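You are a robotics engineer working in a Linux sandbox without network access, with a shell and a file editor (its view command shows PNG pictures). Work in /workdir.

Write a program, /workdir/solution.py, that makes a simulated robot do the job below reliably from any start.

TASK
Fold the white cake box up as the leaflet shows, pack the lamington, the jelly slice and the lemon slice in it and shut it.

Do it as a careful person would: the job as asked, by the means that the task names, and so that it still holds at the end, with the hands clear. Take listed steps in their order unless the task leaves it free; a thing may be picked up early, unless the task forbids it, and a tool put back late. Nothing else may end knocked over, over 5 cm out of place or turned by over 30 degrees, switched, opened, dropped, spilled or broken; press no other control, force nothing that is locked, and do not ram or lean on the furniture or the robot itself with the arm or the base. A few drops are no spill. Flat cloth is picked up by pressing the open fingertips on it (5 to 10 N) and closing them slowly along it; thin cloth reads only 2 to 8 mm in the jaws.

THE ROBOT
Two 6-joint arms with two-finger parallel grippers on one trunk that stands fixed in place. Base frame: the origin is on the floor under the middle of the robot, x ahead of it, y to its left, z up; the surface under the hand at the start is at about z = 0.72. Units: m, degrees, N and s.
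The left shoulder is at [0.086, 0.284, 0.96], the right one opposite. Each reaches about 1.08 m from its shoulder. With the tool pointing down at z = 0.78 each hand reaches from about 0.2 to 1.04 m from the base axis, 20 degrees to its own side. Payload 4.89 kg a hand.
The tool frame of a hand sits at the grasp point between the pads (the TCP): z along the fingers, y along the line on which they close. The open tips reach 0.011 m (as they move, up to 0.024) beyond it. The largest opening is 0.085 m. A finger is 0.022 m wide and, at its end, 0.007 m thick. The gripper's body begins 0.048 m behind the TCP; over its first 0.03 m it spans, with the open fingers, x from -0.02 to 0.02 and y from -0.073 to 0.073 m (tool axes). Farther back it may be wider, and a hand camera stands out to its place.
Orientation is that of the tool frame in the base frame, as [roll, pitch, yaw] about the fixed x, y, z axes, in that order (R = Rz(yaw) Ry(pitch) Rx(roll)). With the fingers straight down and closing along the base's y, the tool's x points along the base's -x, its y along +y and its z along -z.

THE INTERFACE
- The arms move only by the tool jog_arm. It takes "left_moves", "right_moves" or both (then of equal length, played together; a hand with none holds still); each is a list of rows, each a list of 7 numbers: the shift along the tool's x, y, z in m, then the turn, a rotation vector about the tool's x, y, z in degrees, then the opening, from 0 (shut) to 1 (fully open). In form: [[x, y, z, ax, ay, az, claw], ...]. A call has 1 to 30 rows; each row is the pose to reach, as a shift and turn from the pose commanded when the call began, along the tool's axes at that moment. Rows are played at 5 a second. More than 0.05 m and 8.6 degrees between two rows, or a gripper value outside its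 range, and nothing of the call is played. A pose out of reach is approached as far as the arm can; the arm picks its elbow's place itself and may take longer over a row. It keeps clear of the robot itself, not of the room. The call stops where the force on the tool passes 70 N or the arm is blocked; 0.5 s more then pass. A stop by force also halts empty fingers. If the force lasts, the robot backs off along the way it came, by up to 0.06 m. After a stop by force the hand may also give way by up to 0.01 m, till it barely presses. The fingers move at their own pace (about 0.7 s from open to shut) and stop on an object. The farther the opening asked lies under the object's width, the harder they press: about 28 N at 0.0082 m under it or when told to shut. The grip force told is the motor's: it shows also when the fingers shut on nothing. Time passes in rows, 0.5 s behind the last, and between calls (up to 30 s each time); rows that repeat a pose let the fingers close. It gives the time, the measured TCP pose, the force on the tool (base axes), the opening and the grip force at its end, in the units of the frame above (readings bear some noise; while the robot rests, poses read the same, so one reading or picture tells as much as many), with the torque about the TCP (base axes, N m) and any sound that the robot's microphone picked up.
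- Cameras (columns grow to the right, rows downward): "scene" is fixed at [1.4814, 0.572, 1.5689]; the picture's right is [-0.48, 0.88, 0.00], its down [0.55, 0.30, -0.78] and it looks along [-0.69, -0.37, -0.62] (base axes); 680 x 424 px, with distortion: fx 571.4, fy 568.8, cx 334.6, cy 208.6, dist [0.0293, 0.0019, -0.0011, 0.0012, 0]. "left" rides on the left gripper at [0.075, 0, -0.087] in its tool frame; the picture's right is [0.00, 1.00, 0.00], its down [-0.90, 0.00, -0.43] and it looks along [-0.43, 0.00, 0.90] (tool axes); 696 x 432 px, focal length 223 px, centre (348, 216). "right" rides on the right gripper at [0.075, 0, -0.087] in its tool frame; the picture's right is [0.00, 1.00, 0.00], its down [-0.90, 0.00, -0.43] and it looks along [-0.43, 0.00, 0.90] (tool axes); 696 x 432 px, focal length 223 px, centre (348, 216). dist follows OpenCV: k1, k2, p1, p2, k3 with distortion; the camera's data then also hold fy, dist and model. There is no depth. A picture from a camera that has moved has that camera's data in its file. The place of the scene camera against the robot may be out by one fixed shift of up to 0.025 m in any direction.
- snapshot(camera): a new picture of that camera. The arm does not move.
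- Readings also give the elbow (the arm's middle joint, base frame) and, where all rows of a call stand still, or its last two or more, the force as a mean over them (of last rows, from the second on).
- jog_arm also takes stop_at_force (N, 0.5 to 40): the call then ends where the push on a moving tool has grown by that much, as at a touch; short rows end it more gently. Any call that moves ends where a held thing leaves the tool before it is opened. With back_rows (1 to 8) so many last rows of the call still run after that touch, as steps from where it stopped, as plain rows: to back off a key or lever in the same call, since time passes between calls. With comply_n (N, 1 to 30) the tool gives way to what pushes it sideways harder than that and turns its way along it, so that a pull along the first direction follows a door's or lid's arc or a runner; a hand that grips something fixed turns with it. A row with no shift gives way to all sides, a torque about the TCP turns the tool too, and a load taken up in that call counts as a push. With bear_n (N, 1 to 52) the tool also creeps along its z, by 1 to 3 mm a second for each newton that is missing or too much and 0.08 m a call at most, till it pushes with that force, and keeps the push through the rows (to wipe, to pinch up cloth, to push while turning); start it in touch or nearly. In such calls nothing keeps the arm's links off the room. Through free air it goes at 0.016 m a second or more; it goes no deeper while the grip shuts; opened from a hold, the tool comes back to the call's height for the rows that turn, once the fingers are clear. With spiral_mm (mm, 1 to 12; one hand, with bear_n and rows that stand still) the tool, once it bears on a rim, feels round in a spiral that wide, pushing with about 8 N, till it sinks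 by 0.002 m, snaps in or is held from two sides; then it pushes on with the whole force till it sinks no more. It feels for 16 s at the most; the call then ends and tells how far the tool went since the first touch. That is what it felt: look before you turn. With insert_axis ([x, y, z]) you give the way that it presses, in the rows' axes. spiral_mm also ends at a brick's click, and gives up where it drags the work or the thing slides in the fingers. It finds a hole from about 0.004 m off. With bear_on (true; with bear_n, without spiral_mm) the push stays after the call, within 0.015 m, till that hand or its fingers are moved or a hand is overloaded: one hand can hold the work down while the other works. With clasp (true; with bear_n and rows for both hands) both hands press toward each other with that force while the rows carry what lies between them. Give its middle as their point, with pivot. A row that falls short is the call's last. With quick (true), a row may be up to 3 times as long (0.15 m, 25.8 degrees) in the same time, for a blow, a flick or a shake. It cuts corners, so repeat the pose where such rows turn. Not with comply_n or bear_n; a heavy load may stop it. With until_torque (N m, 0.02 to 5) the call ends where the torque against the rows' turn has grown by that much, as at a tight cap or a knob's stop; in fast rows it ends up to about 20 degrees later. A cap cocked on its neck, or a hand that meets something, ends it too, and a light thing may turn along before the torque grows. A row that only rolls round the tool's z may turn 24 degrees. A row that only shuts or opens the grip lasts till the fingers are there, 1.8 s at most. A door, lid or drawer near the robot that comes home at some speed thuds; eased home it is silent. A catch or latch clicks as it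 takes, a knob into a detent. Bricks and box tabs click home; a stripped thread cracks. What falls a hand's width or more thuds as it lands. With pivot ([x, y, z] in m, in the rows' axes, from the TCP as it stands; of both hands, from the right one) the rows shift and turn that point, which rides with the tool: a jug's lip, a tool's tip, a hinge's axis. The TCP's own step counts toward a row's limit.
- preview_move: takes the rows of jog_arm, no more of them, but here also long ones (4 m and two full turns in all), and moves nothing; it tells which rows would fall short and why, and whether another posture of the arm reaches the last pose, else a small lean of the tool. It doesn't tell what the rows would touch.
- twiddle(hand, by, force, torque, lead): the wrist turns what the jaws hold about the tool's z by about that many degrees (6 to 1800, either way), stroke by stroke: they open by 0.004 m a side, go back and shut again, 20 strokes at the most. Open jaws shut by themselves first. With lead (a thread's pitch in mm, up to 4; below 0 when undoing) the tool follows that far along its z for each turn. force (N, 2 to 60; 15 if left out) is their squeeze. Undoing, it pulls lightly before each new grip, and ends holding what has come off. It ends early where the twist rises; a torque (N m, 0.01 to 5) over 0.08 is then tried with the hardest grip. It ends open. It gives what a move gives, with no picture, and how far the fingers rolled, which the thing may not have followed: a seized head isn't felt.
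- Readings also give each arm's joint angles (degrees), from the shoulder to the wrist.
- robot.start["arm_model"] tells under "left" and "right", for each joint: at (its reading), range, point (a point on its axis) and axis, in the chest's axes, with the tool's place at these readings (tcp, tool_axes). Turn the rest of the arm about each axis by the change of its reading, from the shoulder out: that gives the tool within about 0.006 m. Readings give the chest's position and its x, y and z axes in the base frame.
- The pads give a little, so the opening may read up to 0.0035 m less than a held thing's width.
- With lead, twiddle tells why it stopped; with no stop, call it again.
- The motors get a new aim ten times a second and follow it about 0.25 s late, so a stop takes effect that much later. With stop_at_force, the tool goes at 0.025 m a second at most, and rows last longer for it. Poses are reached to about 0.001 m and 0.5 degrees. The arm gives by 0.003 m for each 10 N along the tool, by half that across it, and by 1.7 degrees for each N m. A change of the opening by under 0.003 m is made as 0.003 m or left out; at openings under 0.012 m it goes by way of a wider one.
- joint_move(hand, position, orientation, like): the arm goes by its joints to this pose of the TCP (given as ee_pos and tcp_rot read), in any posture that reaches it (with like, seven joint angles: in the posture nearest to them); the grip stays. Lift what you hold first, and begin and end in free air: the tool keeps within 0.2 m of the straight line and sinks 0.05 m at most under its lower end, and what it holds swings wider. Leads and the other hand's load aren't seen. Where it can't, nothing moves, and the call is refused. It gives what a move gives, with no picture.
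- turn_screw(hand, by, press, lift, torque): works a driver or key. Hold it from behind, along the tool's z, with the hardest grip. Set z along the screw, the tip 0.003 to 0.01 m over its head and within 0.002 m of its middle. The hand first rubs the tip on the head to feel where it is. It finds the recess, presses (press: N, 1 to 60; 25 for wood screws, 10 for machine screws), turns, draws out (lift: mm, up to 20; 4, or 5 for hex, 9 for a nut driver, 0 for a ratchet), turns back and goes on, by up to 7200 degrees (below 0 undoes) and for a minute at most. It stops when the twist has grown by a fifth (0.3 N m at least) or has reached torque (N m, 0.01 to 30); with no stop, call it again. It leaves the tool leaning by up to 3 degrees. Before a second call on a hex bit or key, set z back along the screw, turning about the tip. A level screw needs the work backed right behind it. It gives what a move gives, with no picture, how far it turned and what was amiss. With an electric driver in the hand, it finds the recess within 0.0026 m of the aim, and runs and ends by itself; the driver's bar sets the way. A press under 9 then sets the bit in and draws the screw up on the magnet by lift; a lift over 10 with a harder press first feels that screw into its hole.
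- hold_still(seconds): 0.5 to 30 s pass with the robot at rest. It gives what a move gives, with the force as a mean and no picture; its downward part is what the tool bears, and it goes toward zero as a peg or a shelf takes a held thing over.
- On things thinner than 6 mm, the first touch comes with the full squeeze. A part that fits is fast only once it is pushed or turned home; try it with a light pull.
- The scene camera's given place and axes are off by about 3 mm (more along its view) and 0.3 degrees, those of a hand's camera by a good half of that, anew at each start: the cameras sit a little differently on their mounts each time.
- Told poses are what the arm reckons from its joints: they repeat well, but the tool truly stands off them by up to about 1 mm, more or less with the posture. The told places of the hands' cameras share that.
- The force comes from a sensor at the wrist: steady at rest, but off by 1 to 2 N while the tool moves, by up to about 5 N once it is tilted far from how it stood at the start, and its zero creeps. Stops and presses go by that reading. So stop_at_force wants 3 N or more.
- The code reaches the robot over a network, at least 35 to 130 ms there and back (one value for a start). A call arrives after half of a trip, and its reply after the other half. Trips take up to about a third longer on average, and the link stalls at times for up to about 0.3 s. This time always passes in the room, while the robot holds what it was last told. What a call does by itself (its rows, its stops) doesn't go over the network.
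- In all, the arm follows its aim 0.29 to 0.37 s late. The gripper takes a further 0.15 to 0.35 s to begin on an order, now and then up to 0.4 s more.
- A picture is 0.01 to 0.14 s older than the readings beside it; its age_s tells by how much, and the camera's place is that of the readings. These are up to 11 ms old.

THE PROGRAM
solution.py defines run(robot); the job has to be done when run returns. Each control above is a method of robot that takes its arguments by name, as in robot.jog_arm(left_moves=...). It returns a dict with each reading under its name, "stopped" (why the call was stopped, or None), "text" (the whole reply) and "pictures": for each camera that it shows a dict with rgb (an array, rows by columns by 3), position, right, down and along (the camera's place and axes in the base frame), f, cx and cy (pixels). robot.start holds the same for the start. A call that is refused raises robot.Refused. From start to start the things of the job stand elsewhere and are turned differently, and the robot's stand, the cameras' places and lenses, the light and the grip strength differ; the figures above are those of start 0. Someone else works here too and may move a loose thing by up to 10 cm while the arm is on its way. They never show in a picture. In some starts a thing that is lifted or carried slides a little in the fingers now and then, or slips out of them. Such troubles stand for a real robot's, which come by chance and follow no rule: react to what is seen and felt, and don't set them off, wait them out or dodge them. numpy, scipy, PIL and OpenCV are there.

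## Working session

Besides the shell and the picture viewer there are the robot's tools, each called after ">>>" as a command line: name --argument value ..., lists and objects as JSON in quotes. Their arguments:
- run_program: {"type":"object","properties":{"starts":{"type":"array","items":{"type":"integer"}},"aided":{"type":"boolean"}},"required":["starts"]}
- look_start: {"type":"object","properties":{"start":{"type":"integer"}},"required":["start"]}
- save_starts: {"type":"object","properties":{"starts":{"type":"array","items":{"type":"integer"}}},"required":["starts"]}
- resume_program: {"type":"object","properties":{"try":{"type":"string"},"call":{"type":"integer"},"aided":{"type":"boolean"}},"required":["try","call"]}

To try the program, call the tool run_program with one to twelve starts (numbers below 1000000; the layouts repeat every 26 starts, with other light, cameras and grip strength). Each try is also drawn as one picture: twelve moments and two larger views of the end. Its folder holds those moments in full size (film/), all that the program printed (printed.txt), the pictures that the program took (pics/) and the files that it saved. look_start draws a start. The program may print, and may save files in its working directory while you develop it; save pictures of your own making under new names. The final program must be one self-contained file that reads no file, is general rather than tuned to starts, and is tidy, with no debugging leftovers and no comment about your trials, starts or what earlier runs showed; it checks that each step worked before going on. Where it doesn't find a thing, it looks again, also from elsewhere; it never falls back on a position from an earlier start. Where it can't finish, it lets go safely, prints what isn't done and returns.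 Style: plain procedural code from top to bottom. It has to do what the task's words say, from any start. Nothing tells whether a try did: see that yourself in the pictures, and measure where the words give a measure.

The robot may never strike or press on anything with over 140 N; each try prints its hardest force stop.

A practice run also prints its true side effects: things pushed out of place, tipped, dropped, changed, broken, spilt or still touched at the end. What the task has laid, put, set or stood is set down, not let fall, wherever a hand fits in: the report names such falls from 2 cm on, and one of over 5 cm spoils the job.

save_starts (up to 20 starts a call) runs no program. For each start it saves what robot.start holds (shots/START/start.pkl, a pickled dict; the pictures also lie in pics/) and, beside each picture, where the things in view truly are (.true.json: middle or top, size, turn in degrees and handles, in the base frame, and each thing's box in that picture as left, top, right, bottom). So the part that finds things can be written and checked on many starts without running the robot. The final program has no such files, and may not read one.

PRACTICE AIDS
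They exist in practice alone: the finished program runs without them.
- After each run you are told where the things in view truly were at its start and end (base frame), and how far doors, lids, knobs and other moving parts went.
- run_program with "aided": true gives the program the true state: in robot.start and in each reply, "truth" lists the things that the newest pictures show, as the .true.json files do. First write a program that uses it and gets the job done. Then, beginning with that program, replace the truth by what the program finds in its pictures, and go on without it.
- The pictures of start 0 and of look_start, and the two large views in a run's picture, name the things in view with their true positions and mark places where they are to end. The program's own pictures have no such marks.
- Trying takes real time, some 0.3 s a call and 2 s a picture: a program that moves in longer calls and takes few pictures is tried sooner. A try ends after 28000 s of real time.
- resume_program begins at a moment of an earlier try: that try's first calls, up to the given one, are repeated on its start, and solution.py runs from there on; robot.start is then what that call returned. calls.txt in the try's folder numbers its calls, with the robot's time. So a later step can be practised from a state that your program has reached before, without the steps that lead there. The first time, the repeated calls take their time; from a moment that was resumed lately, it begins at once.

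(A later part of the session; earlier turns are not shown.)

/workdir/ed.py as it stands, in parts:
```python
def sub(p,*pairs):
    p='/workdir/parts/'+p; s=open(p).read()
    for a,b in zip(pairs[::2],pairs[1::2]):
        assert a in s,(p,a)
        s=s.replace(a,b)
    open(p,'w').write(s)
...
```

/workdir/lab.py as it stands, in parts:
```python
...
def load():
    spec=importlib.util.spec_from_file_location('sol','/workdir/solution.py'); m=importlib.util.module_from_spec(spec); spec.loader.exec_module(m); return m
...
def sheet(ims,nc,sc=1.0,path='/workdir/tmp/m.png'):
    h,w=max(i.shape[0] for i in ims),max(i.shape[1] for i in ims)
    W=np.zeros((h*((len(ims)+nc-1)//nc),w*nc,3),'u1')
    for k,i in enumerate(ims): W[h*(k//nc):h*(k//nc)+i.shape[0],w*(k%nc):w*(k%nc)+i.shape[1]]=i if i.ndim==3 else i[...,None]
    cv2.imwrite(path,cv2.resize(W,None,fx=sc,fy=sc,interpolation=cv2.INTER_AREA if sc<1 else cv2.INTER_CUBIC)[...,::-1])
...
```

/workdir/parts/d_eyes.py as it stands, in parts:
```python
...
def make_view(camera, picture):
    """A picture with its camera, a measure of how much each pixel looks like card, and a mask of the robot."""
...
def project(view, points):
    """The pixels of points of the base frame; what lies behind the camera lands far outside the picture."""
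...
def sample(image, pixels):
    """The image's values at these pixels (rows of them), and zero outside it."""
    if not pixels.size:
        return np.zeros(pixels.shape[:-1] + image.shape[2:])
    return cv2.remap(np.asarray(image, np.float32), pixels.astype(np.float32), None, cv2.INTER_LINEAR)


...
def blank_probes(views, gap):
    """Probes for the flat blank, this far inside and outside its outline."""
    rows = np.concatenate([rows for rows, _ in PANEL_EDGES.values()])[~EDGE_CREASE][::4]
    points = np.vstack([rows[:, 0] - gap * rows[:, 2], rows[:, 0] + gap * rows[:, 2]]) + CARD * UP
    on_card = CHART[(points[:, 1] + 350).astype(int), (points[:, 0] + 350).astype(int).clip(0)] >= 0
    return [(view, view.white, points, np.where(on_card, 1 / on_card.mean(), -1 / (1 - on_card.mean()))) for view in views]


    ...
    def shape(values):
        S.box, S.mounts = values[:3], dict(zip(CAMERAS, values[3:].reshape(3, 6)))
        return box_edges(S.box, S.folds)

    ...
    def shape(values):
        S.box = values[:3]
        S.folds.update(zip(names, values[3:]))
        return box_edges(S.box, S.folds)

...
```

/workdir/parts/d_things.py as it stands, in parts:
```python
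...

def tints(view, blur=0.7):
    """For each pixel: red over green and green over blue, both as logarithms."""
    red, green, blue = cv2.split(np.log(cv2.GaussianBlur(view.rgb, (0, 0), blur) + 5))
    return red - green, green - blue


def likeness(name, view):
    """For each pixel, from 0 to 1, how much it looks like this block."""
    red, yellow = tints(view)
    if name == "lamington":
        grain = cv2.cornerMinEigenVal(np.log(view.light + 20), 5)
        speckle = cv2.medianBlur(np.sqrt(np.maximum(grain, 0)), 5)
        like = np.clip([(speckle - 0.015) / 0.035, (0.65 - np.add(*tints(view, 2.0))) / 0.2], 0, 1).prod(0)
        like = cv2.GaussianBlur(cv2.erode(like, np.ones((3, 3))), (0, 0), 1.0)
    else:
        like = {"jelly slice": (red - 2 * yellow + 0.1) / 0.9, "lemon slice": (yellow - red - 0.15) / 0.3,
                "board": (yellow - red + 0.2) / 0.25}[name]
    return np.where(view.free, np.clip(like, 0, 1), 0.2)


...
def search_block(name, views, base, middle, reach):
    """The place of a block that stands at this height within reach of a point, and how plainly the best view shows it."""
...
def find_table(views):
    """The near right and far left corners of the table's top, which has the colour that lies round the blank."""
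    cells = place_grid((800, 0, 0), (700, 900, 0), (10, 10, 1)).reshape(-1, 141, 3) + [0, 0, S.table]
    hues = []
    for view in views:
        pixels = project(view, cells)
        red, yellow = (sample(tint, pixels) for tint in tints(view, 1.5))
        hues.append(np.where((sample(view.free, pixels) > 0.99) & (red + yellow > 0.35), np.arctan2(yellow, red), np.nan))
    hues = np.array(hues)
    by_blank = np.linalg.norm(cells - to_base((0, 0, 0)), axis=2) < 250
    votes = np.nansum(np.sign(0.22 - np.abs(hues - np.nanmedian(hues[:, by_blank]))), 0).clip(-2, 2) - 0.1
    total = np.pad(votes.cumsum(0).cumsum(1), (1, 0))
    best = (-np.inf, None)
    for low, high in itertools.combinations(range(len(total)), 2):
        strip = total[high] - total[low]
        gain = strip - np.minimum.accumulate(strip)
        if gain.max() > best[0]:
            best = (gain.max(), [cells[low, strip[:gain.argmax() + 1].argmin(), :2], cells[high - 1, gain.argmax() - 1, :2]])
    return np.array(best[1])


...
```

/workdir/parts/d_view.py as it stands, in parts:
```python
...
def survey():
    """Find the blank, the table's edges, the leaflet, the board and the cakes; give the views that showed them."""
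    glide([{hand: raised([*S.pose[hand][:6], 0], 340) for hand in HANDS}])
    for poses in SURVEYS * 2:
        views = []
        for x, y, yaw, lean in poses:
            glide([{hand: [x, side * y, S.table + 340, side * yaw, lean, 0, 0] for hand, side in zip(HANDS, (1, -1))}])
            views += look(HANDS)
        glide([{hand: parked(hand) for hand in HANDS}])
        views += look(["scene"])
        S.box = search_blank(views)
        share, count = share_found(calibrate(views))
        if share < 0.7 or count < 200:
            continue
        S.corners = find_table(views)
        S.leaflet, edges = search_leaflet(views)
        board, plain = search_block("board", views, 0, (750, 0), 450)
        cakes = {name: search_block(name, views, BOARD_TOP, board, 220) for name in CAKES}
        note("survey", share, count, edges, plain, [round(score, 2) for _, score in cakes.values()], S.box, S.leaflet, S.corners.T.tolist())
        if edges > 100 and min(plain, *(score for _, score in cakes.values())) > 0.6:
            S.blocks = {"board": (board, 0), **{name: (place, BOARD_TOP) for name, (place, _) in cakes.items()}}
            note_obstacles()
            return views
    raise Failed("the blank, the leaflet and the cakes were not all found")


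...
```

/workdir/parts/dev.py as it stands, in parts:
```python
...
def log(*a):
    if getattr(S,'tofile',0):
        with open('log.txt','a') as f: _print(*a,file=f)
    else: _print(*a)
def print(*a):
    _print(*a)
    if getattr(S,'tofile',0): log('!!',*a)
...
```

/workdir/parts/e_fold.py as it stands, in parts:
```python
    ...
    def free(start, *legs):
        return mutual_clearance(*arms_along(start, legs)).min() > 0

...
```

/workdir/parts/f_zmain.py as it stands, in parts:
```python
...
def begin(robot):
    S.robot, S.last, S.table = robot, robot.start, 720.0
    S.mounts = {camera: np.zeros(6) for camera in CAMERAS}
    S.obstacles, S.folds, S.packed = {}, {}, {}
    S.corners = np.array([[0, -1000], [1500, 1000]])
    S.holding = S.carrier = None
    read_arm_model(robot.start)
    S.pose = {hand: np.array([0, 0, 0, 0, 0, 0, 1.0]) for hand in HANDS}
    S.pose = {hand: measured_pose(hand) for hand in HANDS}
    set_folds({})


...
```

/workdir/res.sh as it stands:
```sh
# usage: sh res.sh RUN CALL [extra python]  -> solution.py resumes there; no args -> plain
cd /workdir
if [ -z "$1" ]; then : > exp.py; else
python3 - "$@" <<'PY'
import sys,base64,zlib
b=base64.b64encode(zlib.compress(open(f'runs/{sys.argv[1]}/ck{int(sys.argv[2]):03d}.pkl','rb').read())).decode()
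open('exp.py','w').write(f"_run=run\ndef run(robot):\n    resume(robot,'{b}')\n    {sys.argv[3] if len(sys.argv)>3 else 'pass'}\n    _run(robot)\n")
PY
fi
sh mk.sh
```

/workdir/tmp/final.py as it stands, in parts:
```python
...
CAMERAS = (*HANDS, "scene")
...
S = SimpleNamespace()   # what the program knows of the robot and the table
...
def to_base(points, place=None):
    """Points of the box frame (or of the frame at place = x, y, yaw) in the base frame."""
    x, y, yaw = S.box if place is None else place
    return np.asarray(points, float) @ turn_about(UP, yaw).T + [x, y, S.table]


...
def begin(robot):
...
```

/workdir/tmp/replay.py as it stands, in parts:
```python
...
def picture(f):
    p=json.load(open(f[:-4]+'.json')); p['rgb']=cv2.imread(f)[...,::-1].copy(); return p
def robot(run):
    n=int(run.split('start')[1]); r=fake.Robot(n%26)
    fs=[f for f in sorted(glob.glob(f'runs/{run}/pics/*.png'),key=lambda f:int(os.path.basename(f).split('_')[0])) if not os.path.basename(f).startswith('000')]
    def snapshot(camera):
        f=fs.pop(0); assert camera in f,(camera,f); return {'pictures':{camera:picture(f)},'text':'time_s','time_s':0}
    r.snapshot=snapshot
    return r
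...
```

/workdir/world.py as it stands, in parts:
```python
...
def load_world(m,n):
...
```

```bash
cd /workdir && ls runs/049_start117/pics/*.png | sed 's/.*\///' | tail -60 | tr '\n' ' '; python3 - <<'E'
import cv2,glob,lab,os
fs=sorted(glob.glob('runs/049_start117/pics/*.png'))[-9:]
lab.sheet([cv2.imread(f)[...,::-1] for f in fs],3,0.9)
print([os.path.basename(f) for f in fs])
E
```

```text
715_scene.png 718_right.png 721_left.png 725_left.png 727_left.png 729_scene.png 731_left.png 735_left.png 737_left.png 739_scene.png 741_left.png 745_left.png 747_left.png 749_scene.png 751_left.png 752_scene.png 754_left.png 758_left.png 760_left.png 762_scene.png 764_left.png 765_scene.png 767_left.png 771_left.png 773_left.png 775_scene.png 777_left.png 778_scene.png 781_right.png 783_left.png 787_left.png 789_left.png 791_scene.png 793_left.png 794_scene.png 796_left.png 800_left.png 802_left.png 804_scene.png 806_left.png 807_scene.png 809_left.png 813_left.png 815_left.png 817_scene.png 819_left.png 820_scene.png 822_left.png 826_left.png 828_left.png 830_scene.png 832_left.png 833_scene.png 835_left.png 839_left.png 841_left.png 843_scene.png 845_left.png 846_scene.png 849_right.png ['832_left.png', '833_scene.png', '835_left.png', '839_left.png', '841_left.png', '843_scene.png', '845_left.png', '846_scene.png', '849_right.png']
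```

View /workdir/tmp/m.png

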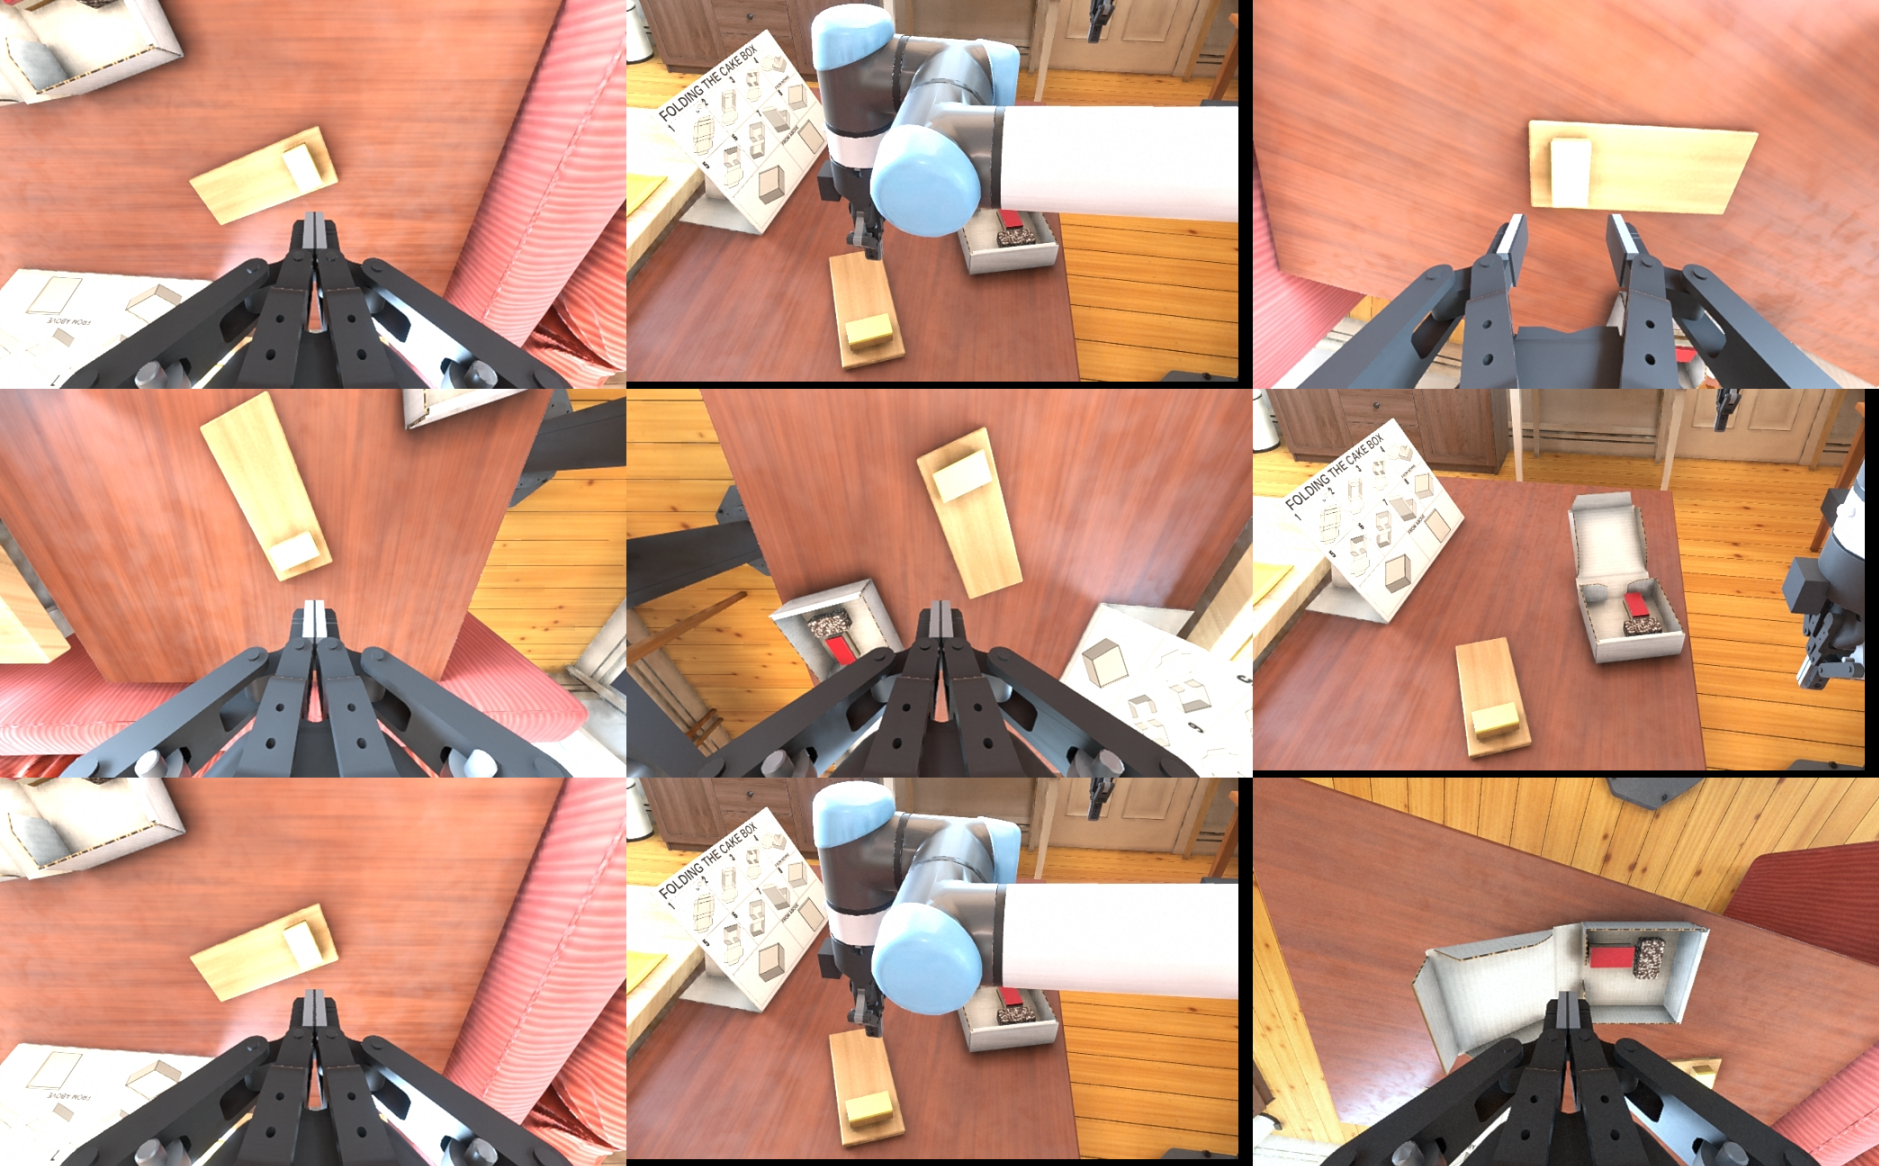

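>>> save_starts --starts '[2002,2003,2004,2005,2006,2007,2008,2009,2010,2011,2012,2013,2014,2015,2016,2017,2018,2020,2021,2022]'

```text
shots/2002: start.pkl, pics/000_scene.true.json, pics/000_right.true.json, pics/000_left.true.json
start 2003: the simulator could not run this start; take another
shots/2004: start.pkl, pics/000_scene.true.json, pics/000_right.true.json, pics/000_left.true.json
shots/2005: start.pkl, pics/000_scene.true.json, pics/000_right.true.json, pics/000_left.true.json
shots/2006: start.pkl, pics/000_scene.true.json, pics/000_right.true.json, pics/000_left.true.json
shots/2007: start.pkl, pics/000_scene.true.json, pics/000_right.true.json, pics/000_left.true.json
shots/2008: start.pkl, pics/000_scene.true.json, pics/000_right.true.json, pics/000_left.true.json
shots/2009: start.pkl, pics/000_scene.true.json, pics/000_right.true.json, pics/000_left.true.json
shots/2010: start.pkl, pics/000_scene.true.json, pics/000_right.true.json, pics/000_left.true.json
shots/2011: start.pkl, pics/000_scene.true.json, pics/000_right.true.json, pics/000_left.true.json
shots/2012: start.pkl, pics/000_scene.true.json, pics/000_right.true.json, pics/000_left.true.json
shots/2013: start.pkl, pics/000_scene.true.json, pics/000_right.true.json, pics/000_left.true.json
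shots/2014: start.pkl, pics/000_scene.true.json, pics/000_right.true.json, pics/000_left.true.json
shots/2015: start.pkl, pics/000_scene.true.json, pics/000_right.true.json, pics/000_left.true.json
shots/2016: start.pkl, pics/000_scene.true.json, pics/000_right.true.json, pics/000_left.true.json
shots/2017: start.pkl, pics/000_scene.true.json, pics/000_right.true.json, pics/000_left.true.json
shots/2018: start.pkl, pics/000_scene.true.json, pics/000_right.true.json, pics/000_left.true.json
shots/2020: start.pkl, pics/000_scene.true.json, pics/000_right.true.json, pics/000_left.true.json
shots/2021: start.pkl, pics/000_scene.true.json, pics/000_right.true.json, pics/000_left.true.json
shots/2022: start.pkl, pics/000_scene.true.json, pics/000_right.true.json, pics/000_left.true.json
```

```bash
cd /workdir && cat tmp/ds3.py; ls shots | tr '\n' ' '; ls shots/0 shots/0/pics
```

```text
import sys; sys.path.insert(0,'/workdir'); import lab,numpy as np,glob,pickle,cv2,os
m=lab.load(); S=m.S; np.set_printoptions(precision=2)
D=pickle.load(open('tmp/ds.pkl','rb')); rng=np.random.default_rng(0)
for n in sys.argv[1:] or m.CAKES:
    n=[c for c in m.CAKES if c.startswith(n)][0]
    o=[x for x in D if x[3]==n and x[2]!='scene' and x[4]<300 and x[1]>15]
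    if len(o)>45: o=[x for i,x in enumerate(o) if x[0]!='041_start35' or i%4==0]
    R=[]
    for x in o:
        V=lab.restore(m,x[0],x[1]); t=S.T[n]; c=1000*np.array(t['centre'][:2]); base=round(1000*x[5]-720)
        hidden=S.folds.get('lid',0)>60
        p,s=m.search_block(n,V,base,c+rng.uniform(-20,20,2),60)
        e=np.r_[p[:2]-c,(t['yaw']-p[2]+90)%180-90]
        far=c+170*m.heading(m.bearing(V[0].position[:2]-c)+rng.uniform(-90,90))[:2]
        try: fp,fs=m.search_block(n,V,base,far,70)
        except ValueError: fs=0
        R.append((x[0],x[1],base,x[4],hidden,s,e,fs))
    good=[r for r in R if not r[4]]
    print(n,len(good),'score pct',np.percentile([r[5] for r in good],[0,10,50]),'err',np.percentile([np.hypot(*r[6][:2]) for r in good],[50,90,100]),'false',np.sort([r[7] for r in R])[-4:],'hidden',[round(float(r[5]),2) for r in R if r[4]])
    for r in sorted(good,key=lambda r:r[5])[:5]+sorted(good,key=lambda r:-np.hypot(*r[6][:2]))[:3]: print('    ',r[0],r[1],r[2],'d %.0f score %.2f'%(r[3],r[5]),r[6])
0 1 10 11 12 13 14 15 16 18 19 2 20 2002 2004 2005 2006 2007 2008 2009 2010 2011 2012 2013 2014 2015 2016 2017 2018 2020 2021 2022 21 22 23 24 25 3 4 5 6 7 8 9 shots/0:
pics
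start.pkl

shots/0/pics:
000_left.json
000_left.png
000_left.true.json
000_right.json
000_right.png
000_right.true.json
000_scene.json
000_scene.png
000_scene.true.json
```

```bash
cd /workdir && ls runs | tr '\n' ' ' | cut -c1-3000; echo; python3 -c "
import json
for t in json.load(open('shots/2002/pics/000_scene.true.json'))[:30]: print(str(t)[:260])" | head -8; ls runs/049_start117 runs/045_start*/ | head -30
```

```text
003_start0 004_start0 005_start0 006_start0 007_start0 008_start0 009_start0 010_start0 011_start0 012_start0 013_start0 014_start0 015_start0 016_start0 017_start0 018_start0 019_start0 020_start0 021_start0 022_start0 023_start0 024_start0 025_start0 026_start0 027_start0 028_start0 029_start0 030_start0 031_start0 032_start0 033_start0 034_start0 034_start1 034_start11 034_start13 034_start15 034_start21 034_start22 034_start3 034_start4 034_start7 034_start8 034_start9 035_start0 036_start0 037_start0 038_start0 039_start22 039_start4 039_start9 040_start4 041_start28 041_start30 041_start35 041_start44 042_start30 043_start27 043_start29 043_start31 043_start33 043_start37 043_start39 044_start32 044_start34 044_start36 044_start38 044_start59 044_start63 045_start40 045_start41 045_start42 045_start45 045_start46 045_start47 045_start49 045_start50 045_start51 045_start64 045_start70 045_start89 046_start48 046_start55 046_start57 046_start60 046_start71 046_start72 047_start57 048_start5 049_start104 049_start105 049_start106 049_start108 049_start111 049_start113 049_start115 049_start116 049_start117 049_start126 049_start128 

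runs/045_start40/:
calls.txt
ck029.pkl
ck053.pkl
ck086.pkl
ck103.pkl
ck121.pkl
ck140.pkl
ck157.pkl
ck197.pkl
ck217.pkl
ck239.pkl
ck261.pkl
ck291.pkl
ck316.pkl
ck349.pkl
ck375.pkl
ck400.pkl
film
film.png
keep001.pkl
keep002.pkl
keep003.pkl
keep004.pkl
keep005.pkl
keep006.pkl
keep007.pkl
keep008.pkl
keep009.pkl
keep010.pklTraceback (most recent call last):
  File "<string>", line 3, in <module>
    for t in json.load(open('shots/2002/pics/000_scene.true.json'))[:30]: print(str(t)[:260])
             ~~~~~~~~~~~~~~~~~~~~~~~~~~~~~~~~~~~~~~~~~~~~~~~~~~~~~~^^^^^
KeyError: slice(None, 30, None)
```

```bash
cd /workdir && cat world.py | head -50; python3 -c "
import json
d=json.load(open('shots/2002/pics/000_scene.true.json')); print(d.keys())
for t in d['things']:
    if 'box' not in t['name'] or t['name']=='white cake box': print(str(t)[:300])"; cat tmp/sv2.py
```

```text
# offline world of a layout, from truth files and the survey results
import json,glob,pickle,numpy as np
TH=pickle.load(open('/workdir/tmp/things.pkl','rb'))
def load_world(m,n):
    S=m.S; T={}
    m.read_arm_model(pickle.load(open(f'/workdir/shots/{n}/start.pkl','rb')))
    for f in glob.glob(f'/workdir/shots/{n}/pics/*.true.json'):
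        for t in json.load(open(f))['things']: T[t['name']]=t
    P=lambda k,d=0:np.r_[1000*np.array(T[k]['centre'][:2]),m.wrap(T[k]['yaw']+d)]
    S.table=720.0; S.box=P('white cake box',-90); S.folds={}; m.set_folds({}); S.packed={}; S.holding=None; S.layout=None; S.locked=False
    S.blocks={k:(P(k),10) for k in m.CAKES}
    a,b=P('lamington'),P('lemon slice'); S.blocks['board']=(np.r_[(a+b)[:2]/2,m.bearing(a-b)+90],0)
    if n in TH: S.leaflet,S.corners=TH[n]['leaflet'],TH[n]['corners']
    elif 'cake box leaflet' in T:
        S.leaflet=P('cake box leaflet',-90); y=S.leaflet[1]-110; S.corners=np.array([[200,y],[1350,y+780]])
    else: S.leaflet=np.array([1190,-200,177.0]); S.corners=np.array([[520,-660],[1300,510]])
    m.note_obstacles()
    S.pose={h:np.zeros(7) for h in m.HANDS}; S.pose={h:m.parked(h) for h in m.HANDS}
LAYOUTS=[i for i in range(26) if i!=17]
dict_keys(['time_s', 'things'])
{'name': 'white cake box', 'centre': [0.63, 0.129, 0.721], 'size': [0.163, 0.173, 0.003], 'yaw': 111.0, 'tilt': 0, 'foot_top_z': [0.72, 0.723], 'box': [290, 205, 387, 276]}
{'name': 'lamington', 'centre': [0.946, 0.124, 0.743], 'size': [0.07, 0.038, 0.026], 'yaw': 146.0, 'tilt': 0, 'foot_top_z': [0.73, 0.756], 'box': [213, 338, 268, 386]}
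{'name': 'jelly slice', 'centre': [0.9, 0.065, 0.742], 'size': [0.07, 0.038, 0.025], 'yaw': 139.0, 'tilt': 0, 'foot_top_z': [0.73, 0.755], 'box': [201, 302, 253, 344]}
{'name': 'lemon slice', 'centre': [0.854, 0.006, 0.742], 'size': [0.07, 0.038, 0.023], 'yaw': 144.0, 'tilt': 0, 'foot_top_z': [0.73, 0.753], 'box': [189, 270, 240, 309]}
import sys; sys.path.insert(0,'/workdir'); import lab,numpy as np,glob
m=lab.load(); S=m.S; np.set_printoptions(precision=1)
for run in sys.argv[1:]:
    if run.startswith('034'):
        R=lab.recs(run); lab.setup(m,int(run.split('start')[1])); S.carrier=None; V=lab.views(m,R,('survey','parked')); lab.truth(m,R)
    else:
        V=[lab.restore(m,run,k)[0] for k in range(1,10)]; S.T=lab.rec(run,16)['T']
    S.box=m.search_blank(V); m.calibrate(V); S.corners=m.find_table(V)
    board,plain=m.search_block('board',V,0,(750,0),450); s=f'{run} {len(V)} board {plain:.2f}'
    for n in m.CAKES:
        p,sc=m.search_block(n,V,10,board,220); t=S.T[n]; s+=f" | {sc:.2f} {np.r_[1000*np.array(t['centre'][:2])-p[:2],(t['yaw']-p[2]+90)%180-90]}"
    print(s,flush=True)
```

```bash
cd /workdir && cat > tmp/cast.py <<'E'
import sys,glob,json,os,pickle; sys.path.insert(0,'/workdir'); sys.path.insert(0,'/workdir/tmp')
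import lab,world,cv2,numpy as np,replay
m=lab.load(); S=m.S; np.set_printoptions(precision=2,suppress=True)
src=[d for d in sorted(glob.glob('runs/04[1-9]*'))+sorted(glob.glob('runs/034*'))]+[f'shots/{n}' for n in os.listdir('shots') if int(n)>1000 or int(n) in (2,5,6,10,12,14,16,18,19,20,23,24,25)]
out=[]
for d in src:
    n=int(d.split('start')[-1].split('/')[-1]); S.mounts={c:np.zeros(6) for c in m.CAMERAS}; world.load_world(m,n%26)
    fs=sorted(glob.glob(d+'/pics/*.png'))[:12]
    for cam in m.CAMERAS:
        C=[]
        for f in fs:
            if cam not in f.split('/')[-1]: continue
            p=replay.picture(f)
            v=m.SimpleNamespace(camera=cam,position=1000*np.array(p['position']),axes=np.array([p['right'],p['down'],p['along']]),focal=np.array([p['f'],p.get('fy',p['f'])]),centre=np.array([p['cx'],p['cy']]),dist=p.get('dist',[0]*5))
            P=m.to_base(np.mgrid[-260:60:16j,-50:50:6j,3:4].reshape(3,-1).T); px=m.project(v,P).round().astype(int)
            ok=(px>=0).all(1)&(px[:,0]<p['rgb'].shape[1])&(px[:,1]<p['rgb'].shape[0]); c=p['rgb'][px[ok,1],px[ok,0]].astype(float)
            c=c[c.min(1,initial=255)>70]
            if len(c)>50: C.append(np.median(c,0))
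        if C: out.append((n,cam,np.median(C,0),np.ptp(np.array(C)[:,1])))
pickle.dump(out,open('tmp/cast.pkl','wb'))
A=np.array([o[2] for o in out]); rg=np.log((A[:,0]+5)/(A[:,1]+5)); gb=np.log((A[:,1]+5)/(A[:,2]+5))
q=[0,2,10,50,90,98,100]
print(len(out)); print('G',np.percentile(A[:,1],q)); print('rg',np.percentile(rg,q)); print('gb',np.percentile(gb,q)); print('sum',np.percentile(rg+gb,q)); print('ptp',np.percentile([o[3] for o in out],q))
for k in np.argsort(-(rg+gb))[:6]: print('warm',out[k])
for k in np.argsort((rg+gb))[:4]: print('cold',out[k])
for k in np.argsort(-A.min(1))[:14]: print('bright',out[k])
for k in np.argsort(A[:,1])[:4]: print('dark',out[k])
E
python3 tmp/cast.py
```

```text
269
G [ 89.   134.36 150.   184.   227.1  254.   255.  ]
rg [-0.25 -0.05 -0.01  0.03  0.08  0.11  0.14]
gb [-0.12 -0.04 -0.02  0.04  0.1   0.15  0.18]
sum [-0.36 -0.09 -0.03  0.07  0.17  0.24  0.31]
ptp [  0.     0.     0.     2.5   33.2   93.56 178.  ]
warm (55, 'scene', array([175. , 153. , 127.5]), np.float64(4.0))
warm (23, 'right', array([208. , 182.5, 154. ]), np.float64(0.0))
warm (23, 'left', array([232. , 207. , 173.5]), np.float64(0.0))
warm (55, 'right', array([153.5, 138.5, 117. ]), np.float64(1.0))
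warm (115, 'left', array([169., 152., 129.]), np.float64(3.5))
warm (55, 'left', array([156., 142., 121.]), np.float64(21.0))
cold (128, 'scene', array([164.75, 212.  , 238.75]), np.float64(0.0))
cold (2022, 'scene', array([168. , 192. , 211.5]), np.float64(0.0))
cold (89, 'scene', array([163.75, 171.25, 182.75]), np.float64(1.5))
cold (5, 'scene', array([177., 187., 197.]), np.float64(2.0))
bright (117, 'left', array([255. , 255. , 254.5]), np.float64(178.0))
bright (117, 'scene', array([255., 255., 254.]), np.float64(0.0))
bright (18, 'right', array([255., 255., 254.]), np.float64(0.0))
bright (37, 'right', array([253.25, 254.  , 254.  ]), np.float64(28.5))
bright (2015, 'right', array([255., 255., 248.]), np.float64(0.0))
bright (13, 'left', array([248., 252., 255.]), np.float64(4.0))
bright (2015, 'left', array([255., 254., 246.]), np.float64(0.0))
bright (18, 'left', array([249. , 248. , 245.5]), np.float64(0.0))
bright (34, 'left', array([247., 246., 245.]), np.float64(12.0))
bright (2017, 'left', array([244., 244., 246.]), np.float64(0.0))
bright (39, 'left', array([243., 250., 254.]), np.float64(12.5))
bright (2018, 'right', array([255. , 255. , 240.5]), np.float64(0.0))
bright (42, 'right', array([235.5 , 243.5 , 233.75]), np.float64(17.0))
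bright (2017, 'right', array([252., 239., 233.]), np.float64(0.0))
dark (70, 'scene', array([94., 89., 83.]), np.float64(0.0))
dark (113, 'right', array([122.5, 115. , 105. ]), np.float64(6.0))
dark (113, 'left', array([126., 117., 105.]), np.float64(4.0))
dark (113, 'scene', array([133.5, 124.5, 111. ]), np.float64(1.0))
```

```bash
cd /workdir && cat > tmp/mksv.py <<'E'
# cache the state after the first survey round of every run
import sys,glob,pickle; sys.path.insert(0,'/workdir'); sys.path.insert(0,'/workdir/tmp')
import lab,world,replay,numpy as np
from multiprocessing import Pool
def one(run):
    m=lab.load(); S=m.S; m.log=lambda *a:0; r=replay.robot(run); m.begin(r); got=[]; mk=m.make_view
    def spy(c,p): got.append((c,p,{h:S.pose[h].copy() for h in m.HANDS})); return mk(c,p)
    m.make_view=spy
    def stop(v): raise StopIteration
    m.find_table=stop
    try: m.survey()
    except StopIteration: pass
    except Exception as e: return run,repr(e)
    pickle.dump(dict(got=got,box=S.box,mounts=S.mounts),open(f'tmp/sv_{run}.pkl','wb')); return run,len(got)
if __name__=='__main__':
    import os
    runs=[d.split('/')[1] for d in sorted(glob.glob('runs/0[4-9]*')) if int(d[5:8])>=41 and not os.path.exists(f"tmp/sv_{d.split('/')[1]}.pkl")]
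    print([x for x in Pool(2).imap(one,runs) if x[1]!=9])
E
time OMP_NUM_THREADS=1 python3 tmp/mksv.py; ls tmp/sv_* | wc -l
python3 - <<'E'
import sys; sys.path.insert(0,'/workdir')
import cv2,numpy as np
for f,pts in (('835_left',{'lemon':(353,190),'board':(450,185),'shadow':(320,190),'table':(450,80)}),('843_scene',{'lemon':(270,365),'board':(262,320),'table':(350,330)}),('839_left',{'lemon':(327,178),'board':(280,90)})):
    im=cv2.imread(f'/workdir/runs/049_start117/pics/{f}.png')[...,::-1]
    print(f,{k:np.median(im[y-3:y+4,x-3:x+4].reshape(-1,3),0) for k,(x,y) in pts.items()})
E
```

```text
[('042_start30', "AssertionError(('right', 'runs/042_start30/pics/343_left.png'))"), ('047_start57', "AssertionError(('left', 'runs/047_start57/pics/503_right.png'))")]
46
835_left {'lemon': array([255., 255., 255.]), 'board': array([255., 255., 205.]), 'shadow': array([239., 180., 118.]), 'table': array([255., 177., 143.])}
843_scene {'lemon': array([254., 254., 206.]), 'board': array([255., 205., 144.]), 'table': array([189., 117.,  94.])}
839_left {'lemon': array([255., 255., 255.]), 'board': array([255., 255., 190.])}
real	1m50.029s
user	3m18.393s
sys	0m18.589s
```

```bash
cd /workdir && cat > tmp/svreg.py <<'E'
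import sys,glob,pickle; sys.path.insert(0,'/workdir'); sys.path.insert(0,'/workdir/tmp')
import lab,world,numpy as np,cv2
from multiprocessing import Pool
np.set_printoptions(precision=1,suppress=True)
def views(m,f,change=None):
    S=m.S; d=pickle.load(open(f,'rb')); n=int(f.split('start')[1][:-4]); world.load_world(m,n%26); true=dict(S.blocks); S.carrier=None; S.obstacles={}
    S.box,S.mounts=d['box'],d['mounts']; S.casts={c:np.zeros(2) for c in m.CAMERAS}; V=[]
    for c,p,pose in d['got']:
        S.pose=pose
        if change: p=dict(p,rgb=change(p['rgb']))
        V.append(m.make_view(c,p))
    if hasattr(m,'learn_casts'): m.learn_casts(V)
    return V,true
def change(rgb):
    x=rgb.astype('f4')*np.array(GAIN,'f4')
    if BLUR: x=cv2.GaussianBlur(x,(0,0),BLUR)
    return x.clip(0,255).astype('u1')
def one(f):
    m=lab.load(); S=m.S; V,true=views(m,f,change); S.corners=m.find_table(V)
    board,plain=m.search_block('board',V,0,(750,0),450); out=[plain]; err=[]
    for n in m.CAKES:
        p,sc=m.search_block(n,V,10,board,220); t=true[n][0]; out.append(sc); err.append(np.hypot(*(t-p)[:2]))
    return f[7:-4],np.array(out),np.array(err),S.corners.ravel()
GAIN=eval(sys.argv[1]) if len(sys.argv)>1 and __name__=='__main__' else (1,1,1); BLUR=float(sys.argv[2]) if len(sys.argv)>2 and __name__=='__main__' else 0
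if __name__=='__main__':
    fs=sorted(glob.glob('tmp/sv_*.pkl'))[::int(sys.argv[3]) if len(sys.argv)>3 else 1]
    R=Pool(2).map(one,fs); A=np.array([r[1] for r in R]); E=np.array([r[2] for r in R])
    print('score min/10/50',np.percentile(A,[0,10,50],axis=0).round(2).T.tolist()); print('err 50/90/max',np.percentile(E,[50,90,100],axis=0).round(1).T.tolist())
    for r in R:
        if r[1].min()<0.78 or r[2].max()>7: print('  ',r[0],r[1].round(2).tolist(),r[2])
    pickle.dump(R,open('tmp/svreg_last.pkl','wb'))
E
time OMP_NUM_THREADS=1 python3 tmp/svreg.py; cp tmp/svreg_last.pkl tmp/svreg_old.pkl
```

```text
score min/10/50 [[0.82, 0.91, 0.99], [0.59, 0.84, 0.99], [1.0, 1.0, 1.0], [1.0, 1.0, 1.0]]
err 50/90/max [[1.9, 3.8, 7.0], [1.3, 2.6, 4.3], [1.8, 3.1, 5.7]]
   045_start45 [0.9200000166893005, 0.7799999713897705, 1.0, 1.0] [2.5 1.5 1.4]
   046_start72 [1.0, 0.5899999737739563, 1.0, 1.0] [6.  1.6 3.4]
   049_start111 [0.9900000095367432, 0.7699999809265137, 1.0, 1.0] [2.8 2.2 1.6]
   049_start115 [1.0, 0.5899999737739563, 1.0, 1.0] [4.5 1.4 4.5]
real	2m25.105s
user	4m7.774s
sys	0m29.881s
```

```bash
cd /workdir && cat ed.py && python3 - <<'E'
from ed import *
sub('d_things.py','''def tints(view, blur=0.7):
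    """For each pixel: red over green and green over blue, both as logarithms."""
    red, green, blue = cv2.split(np.log(cv2.GaussianBlur(view.rgb, (0, 0), blur) + 5))
    return red - green, green - blue
''','''def tints(view, blur=0.7):
    """For each pixel: red over green and green over blue, both as logarithms and less the camera's colour cast."""
    red, green, blue = cv2.split(np.log(cv2.GaussianBlur(view.rgb, (0, 0), blur) + 5))
    return red - green - S.casts[view.camera][0], green - blue - S.casts[view.camera][1]


def learn_casts(views):
    """Learn the colour cast of each camera from the blank, which is white."""
    seen = {camera: [np.zeros((1, 2))] for camera in CAMERAS}
    for view, white, points, weights in blank_probes(views, 15):
        pixels = project(view, to_base(points[weights > 0]))[None]
        seen[view.camera].append(np.stack([sample(tint, pixels) for tint in tints(view)], -1)[sample(white, pixels) > 0.99])
    S.casts = {camera: S.casts[camera] + np.median(np.vstack(seen[camera]), 0) for camera in CAMERAS}
''')
sub('d_things.py','(0.65 - np.add','(0.58 - np.add')
sub('d_things.py','(red - 2 * yellow + 0.1)','(red - 2 * yellow + 0.05)')
sub('d_things.py','(red + yellow > 0.35)','(red + yellow > 0.28)')
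sub('d_view.py','''        S.corners = find_table(views)
''','''        learn_casts(views)
        S.corners = find_table(views)
''')
sub('f_zmain.py','''    S.obstacles, S.folds''','''    S.casts = {camera: np.zeros(2) for camera in CAMERAS}
    S.obstacles, S.folds''')
E
sh res.sh; cat > tmp/lamlk.py <<'E'
import sys; sys.path.insert(0,'/workdir'); sys.path.insert(0,'/workdir/tmp')
import svreg,lab,numpy as np,cv2
m=lab.load(); S=m.S; ims=[]; np.set_printoptions(precision=2)
for run in sys.argv[1:]:
    V,true=svreg.views(m,f'tmp/sv_{run}.pkl'); print(run,S.casts); c=m.to_base((0,0,36),true['lamington'][0])
    S.corners=m.find_table(V); print(m.search_block('lamington',V,10,true['board'][0],220),true['lamington'][0])
    cand=[]
    for v in V:
        px=m.project(v,c[None])[0]
        if 30<px[0]<650 and 30<px[1]<400 and v.free[int(px[1]),int(px[0])]: cand.append((np.linalg.norm(v.position-c)/v.focal[0],v,px.astype(int)))
    for d,v,(x,y) in sorted(cand,key=lambda c:c[0])[:2]:
        cut=lambda im:cv2.resize(im[y-30:y+30,x-30:x+30].clip(0,255).astype('u1'),None,fx=4,fy=4,interpolation=cv2.INTER_NEAREST)
        grain=cv2.cornerMinEigenVal(np.log(v.light+20),5); sp=cv2.medianBlur(np.sqrt(np.maximum(grain,0)),5)
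        ims+=[cut(v.rgb),cut(255*(sp-0.015)/0.035),cut(255*(0.58-np.add(*m.tints(v,2.0)))/0.2),cut(255*m.likeness('lamington',v))]
lab.sheet(ims,8)
E
python3 tmp/lamlk.py 046_start72 049_start115 049_start111 045_start45 049_start113
```

```text
def sub(p,*pairs):
    p='/workdir/parts/'+p; s=open(p).read()
    for a,b in zip(pairs[::2],pairs[1::2]):
        assert a in s,(p,a)
        s=s.replace(a,b)
    open(p,'w').write(s)
def between(p,a,b,new):
    p='/workdir/parts/'+p; s=open(p).read(); i=s.index(a); j=s.index(b,i) if b else len(s); open(p,'w').write(s[:i]+new+s[j:])
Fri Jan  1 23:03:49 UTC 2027
046_start72 {'left': array([0.11, 0.1 ]), 'right': array([0.09, 0.1 ]), 'scene': array([0.08, 0.08])}
(array([963.5,  80.5, -45.5]), np.float32(0.9333212)) [963.  80. 133.]
049_start115 {'left': array([0.1 , 0.16]), 'right': array([0.08, 0.13]), 'scene': array([0.06, 0.13])}
(array([838. , 182.5,  54.5]), np.float32(1.0)) [838. 185.  57.]
049_start111 {'left': array([0.03, 0.04]), 'right': array([0.02, 0.05]), 'scene': array([ 0.  , -0.01])}
(array([970.5,  83. , -36.5]), np.float32(0.67162067)) [968.  81. -37.]
045_start45 {'left': array([0.08, 0.12]), 'right': array([0.09, 0.08]), 'scene': array([0.06, 0.06])}
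(array([865.5,  79.5, -14.5]), np.float32(0.8966051)) [863.  81. -17.]
049_start113 {'left': array([0.06, 0.1 ]), 'right': array([0.05, 0.07]), 'scene': array([0.05, 0.09])}
(array([903.5, 184.5, -67.5]), np.float32(0.96602565)) [904. 185. 114.]
```

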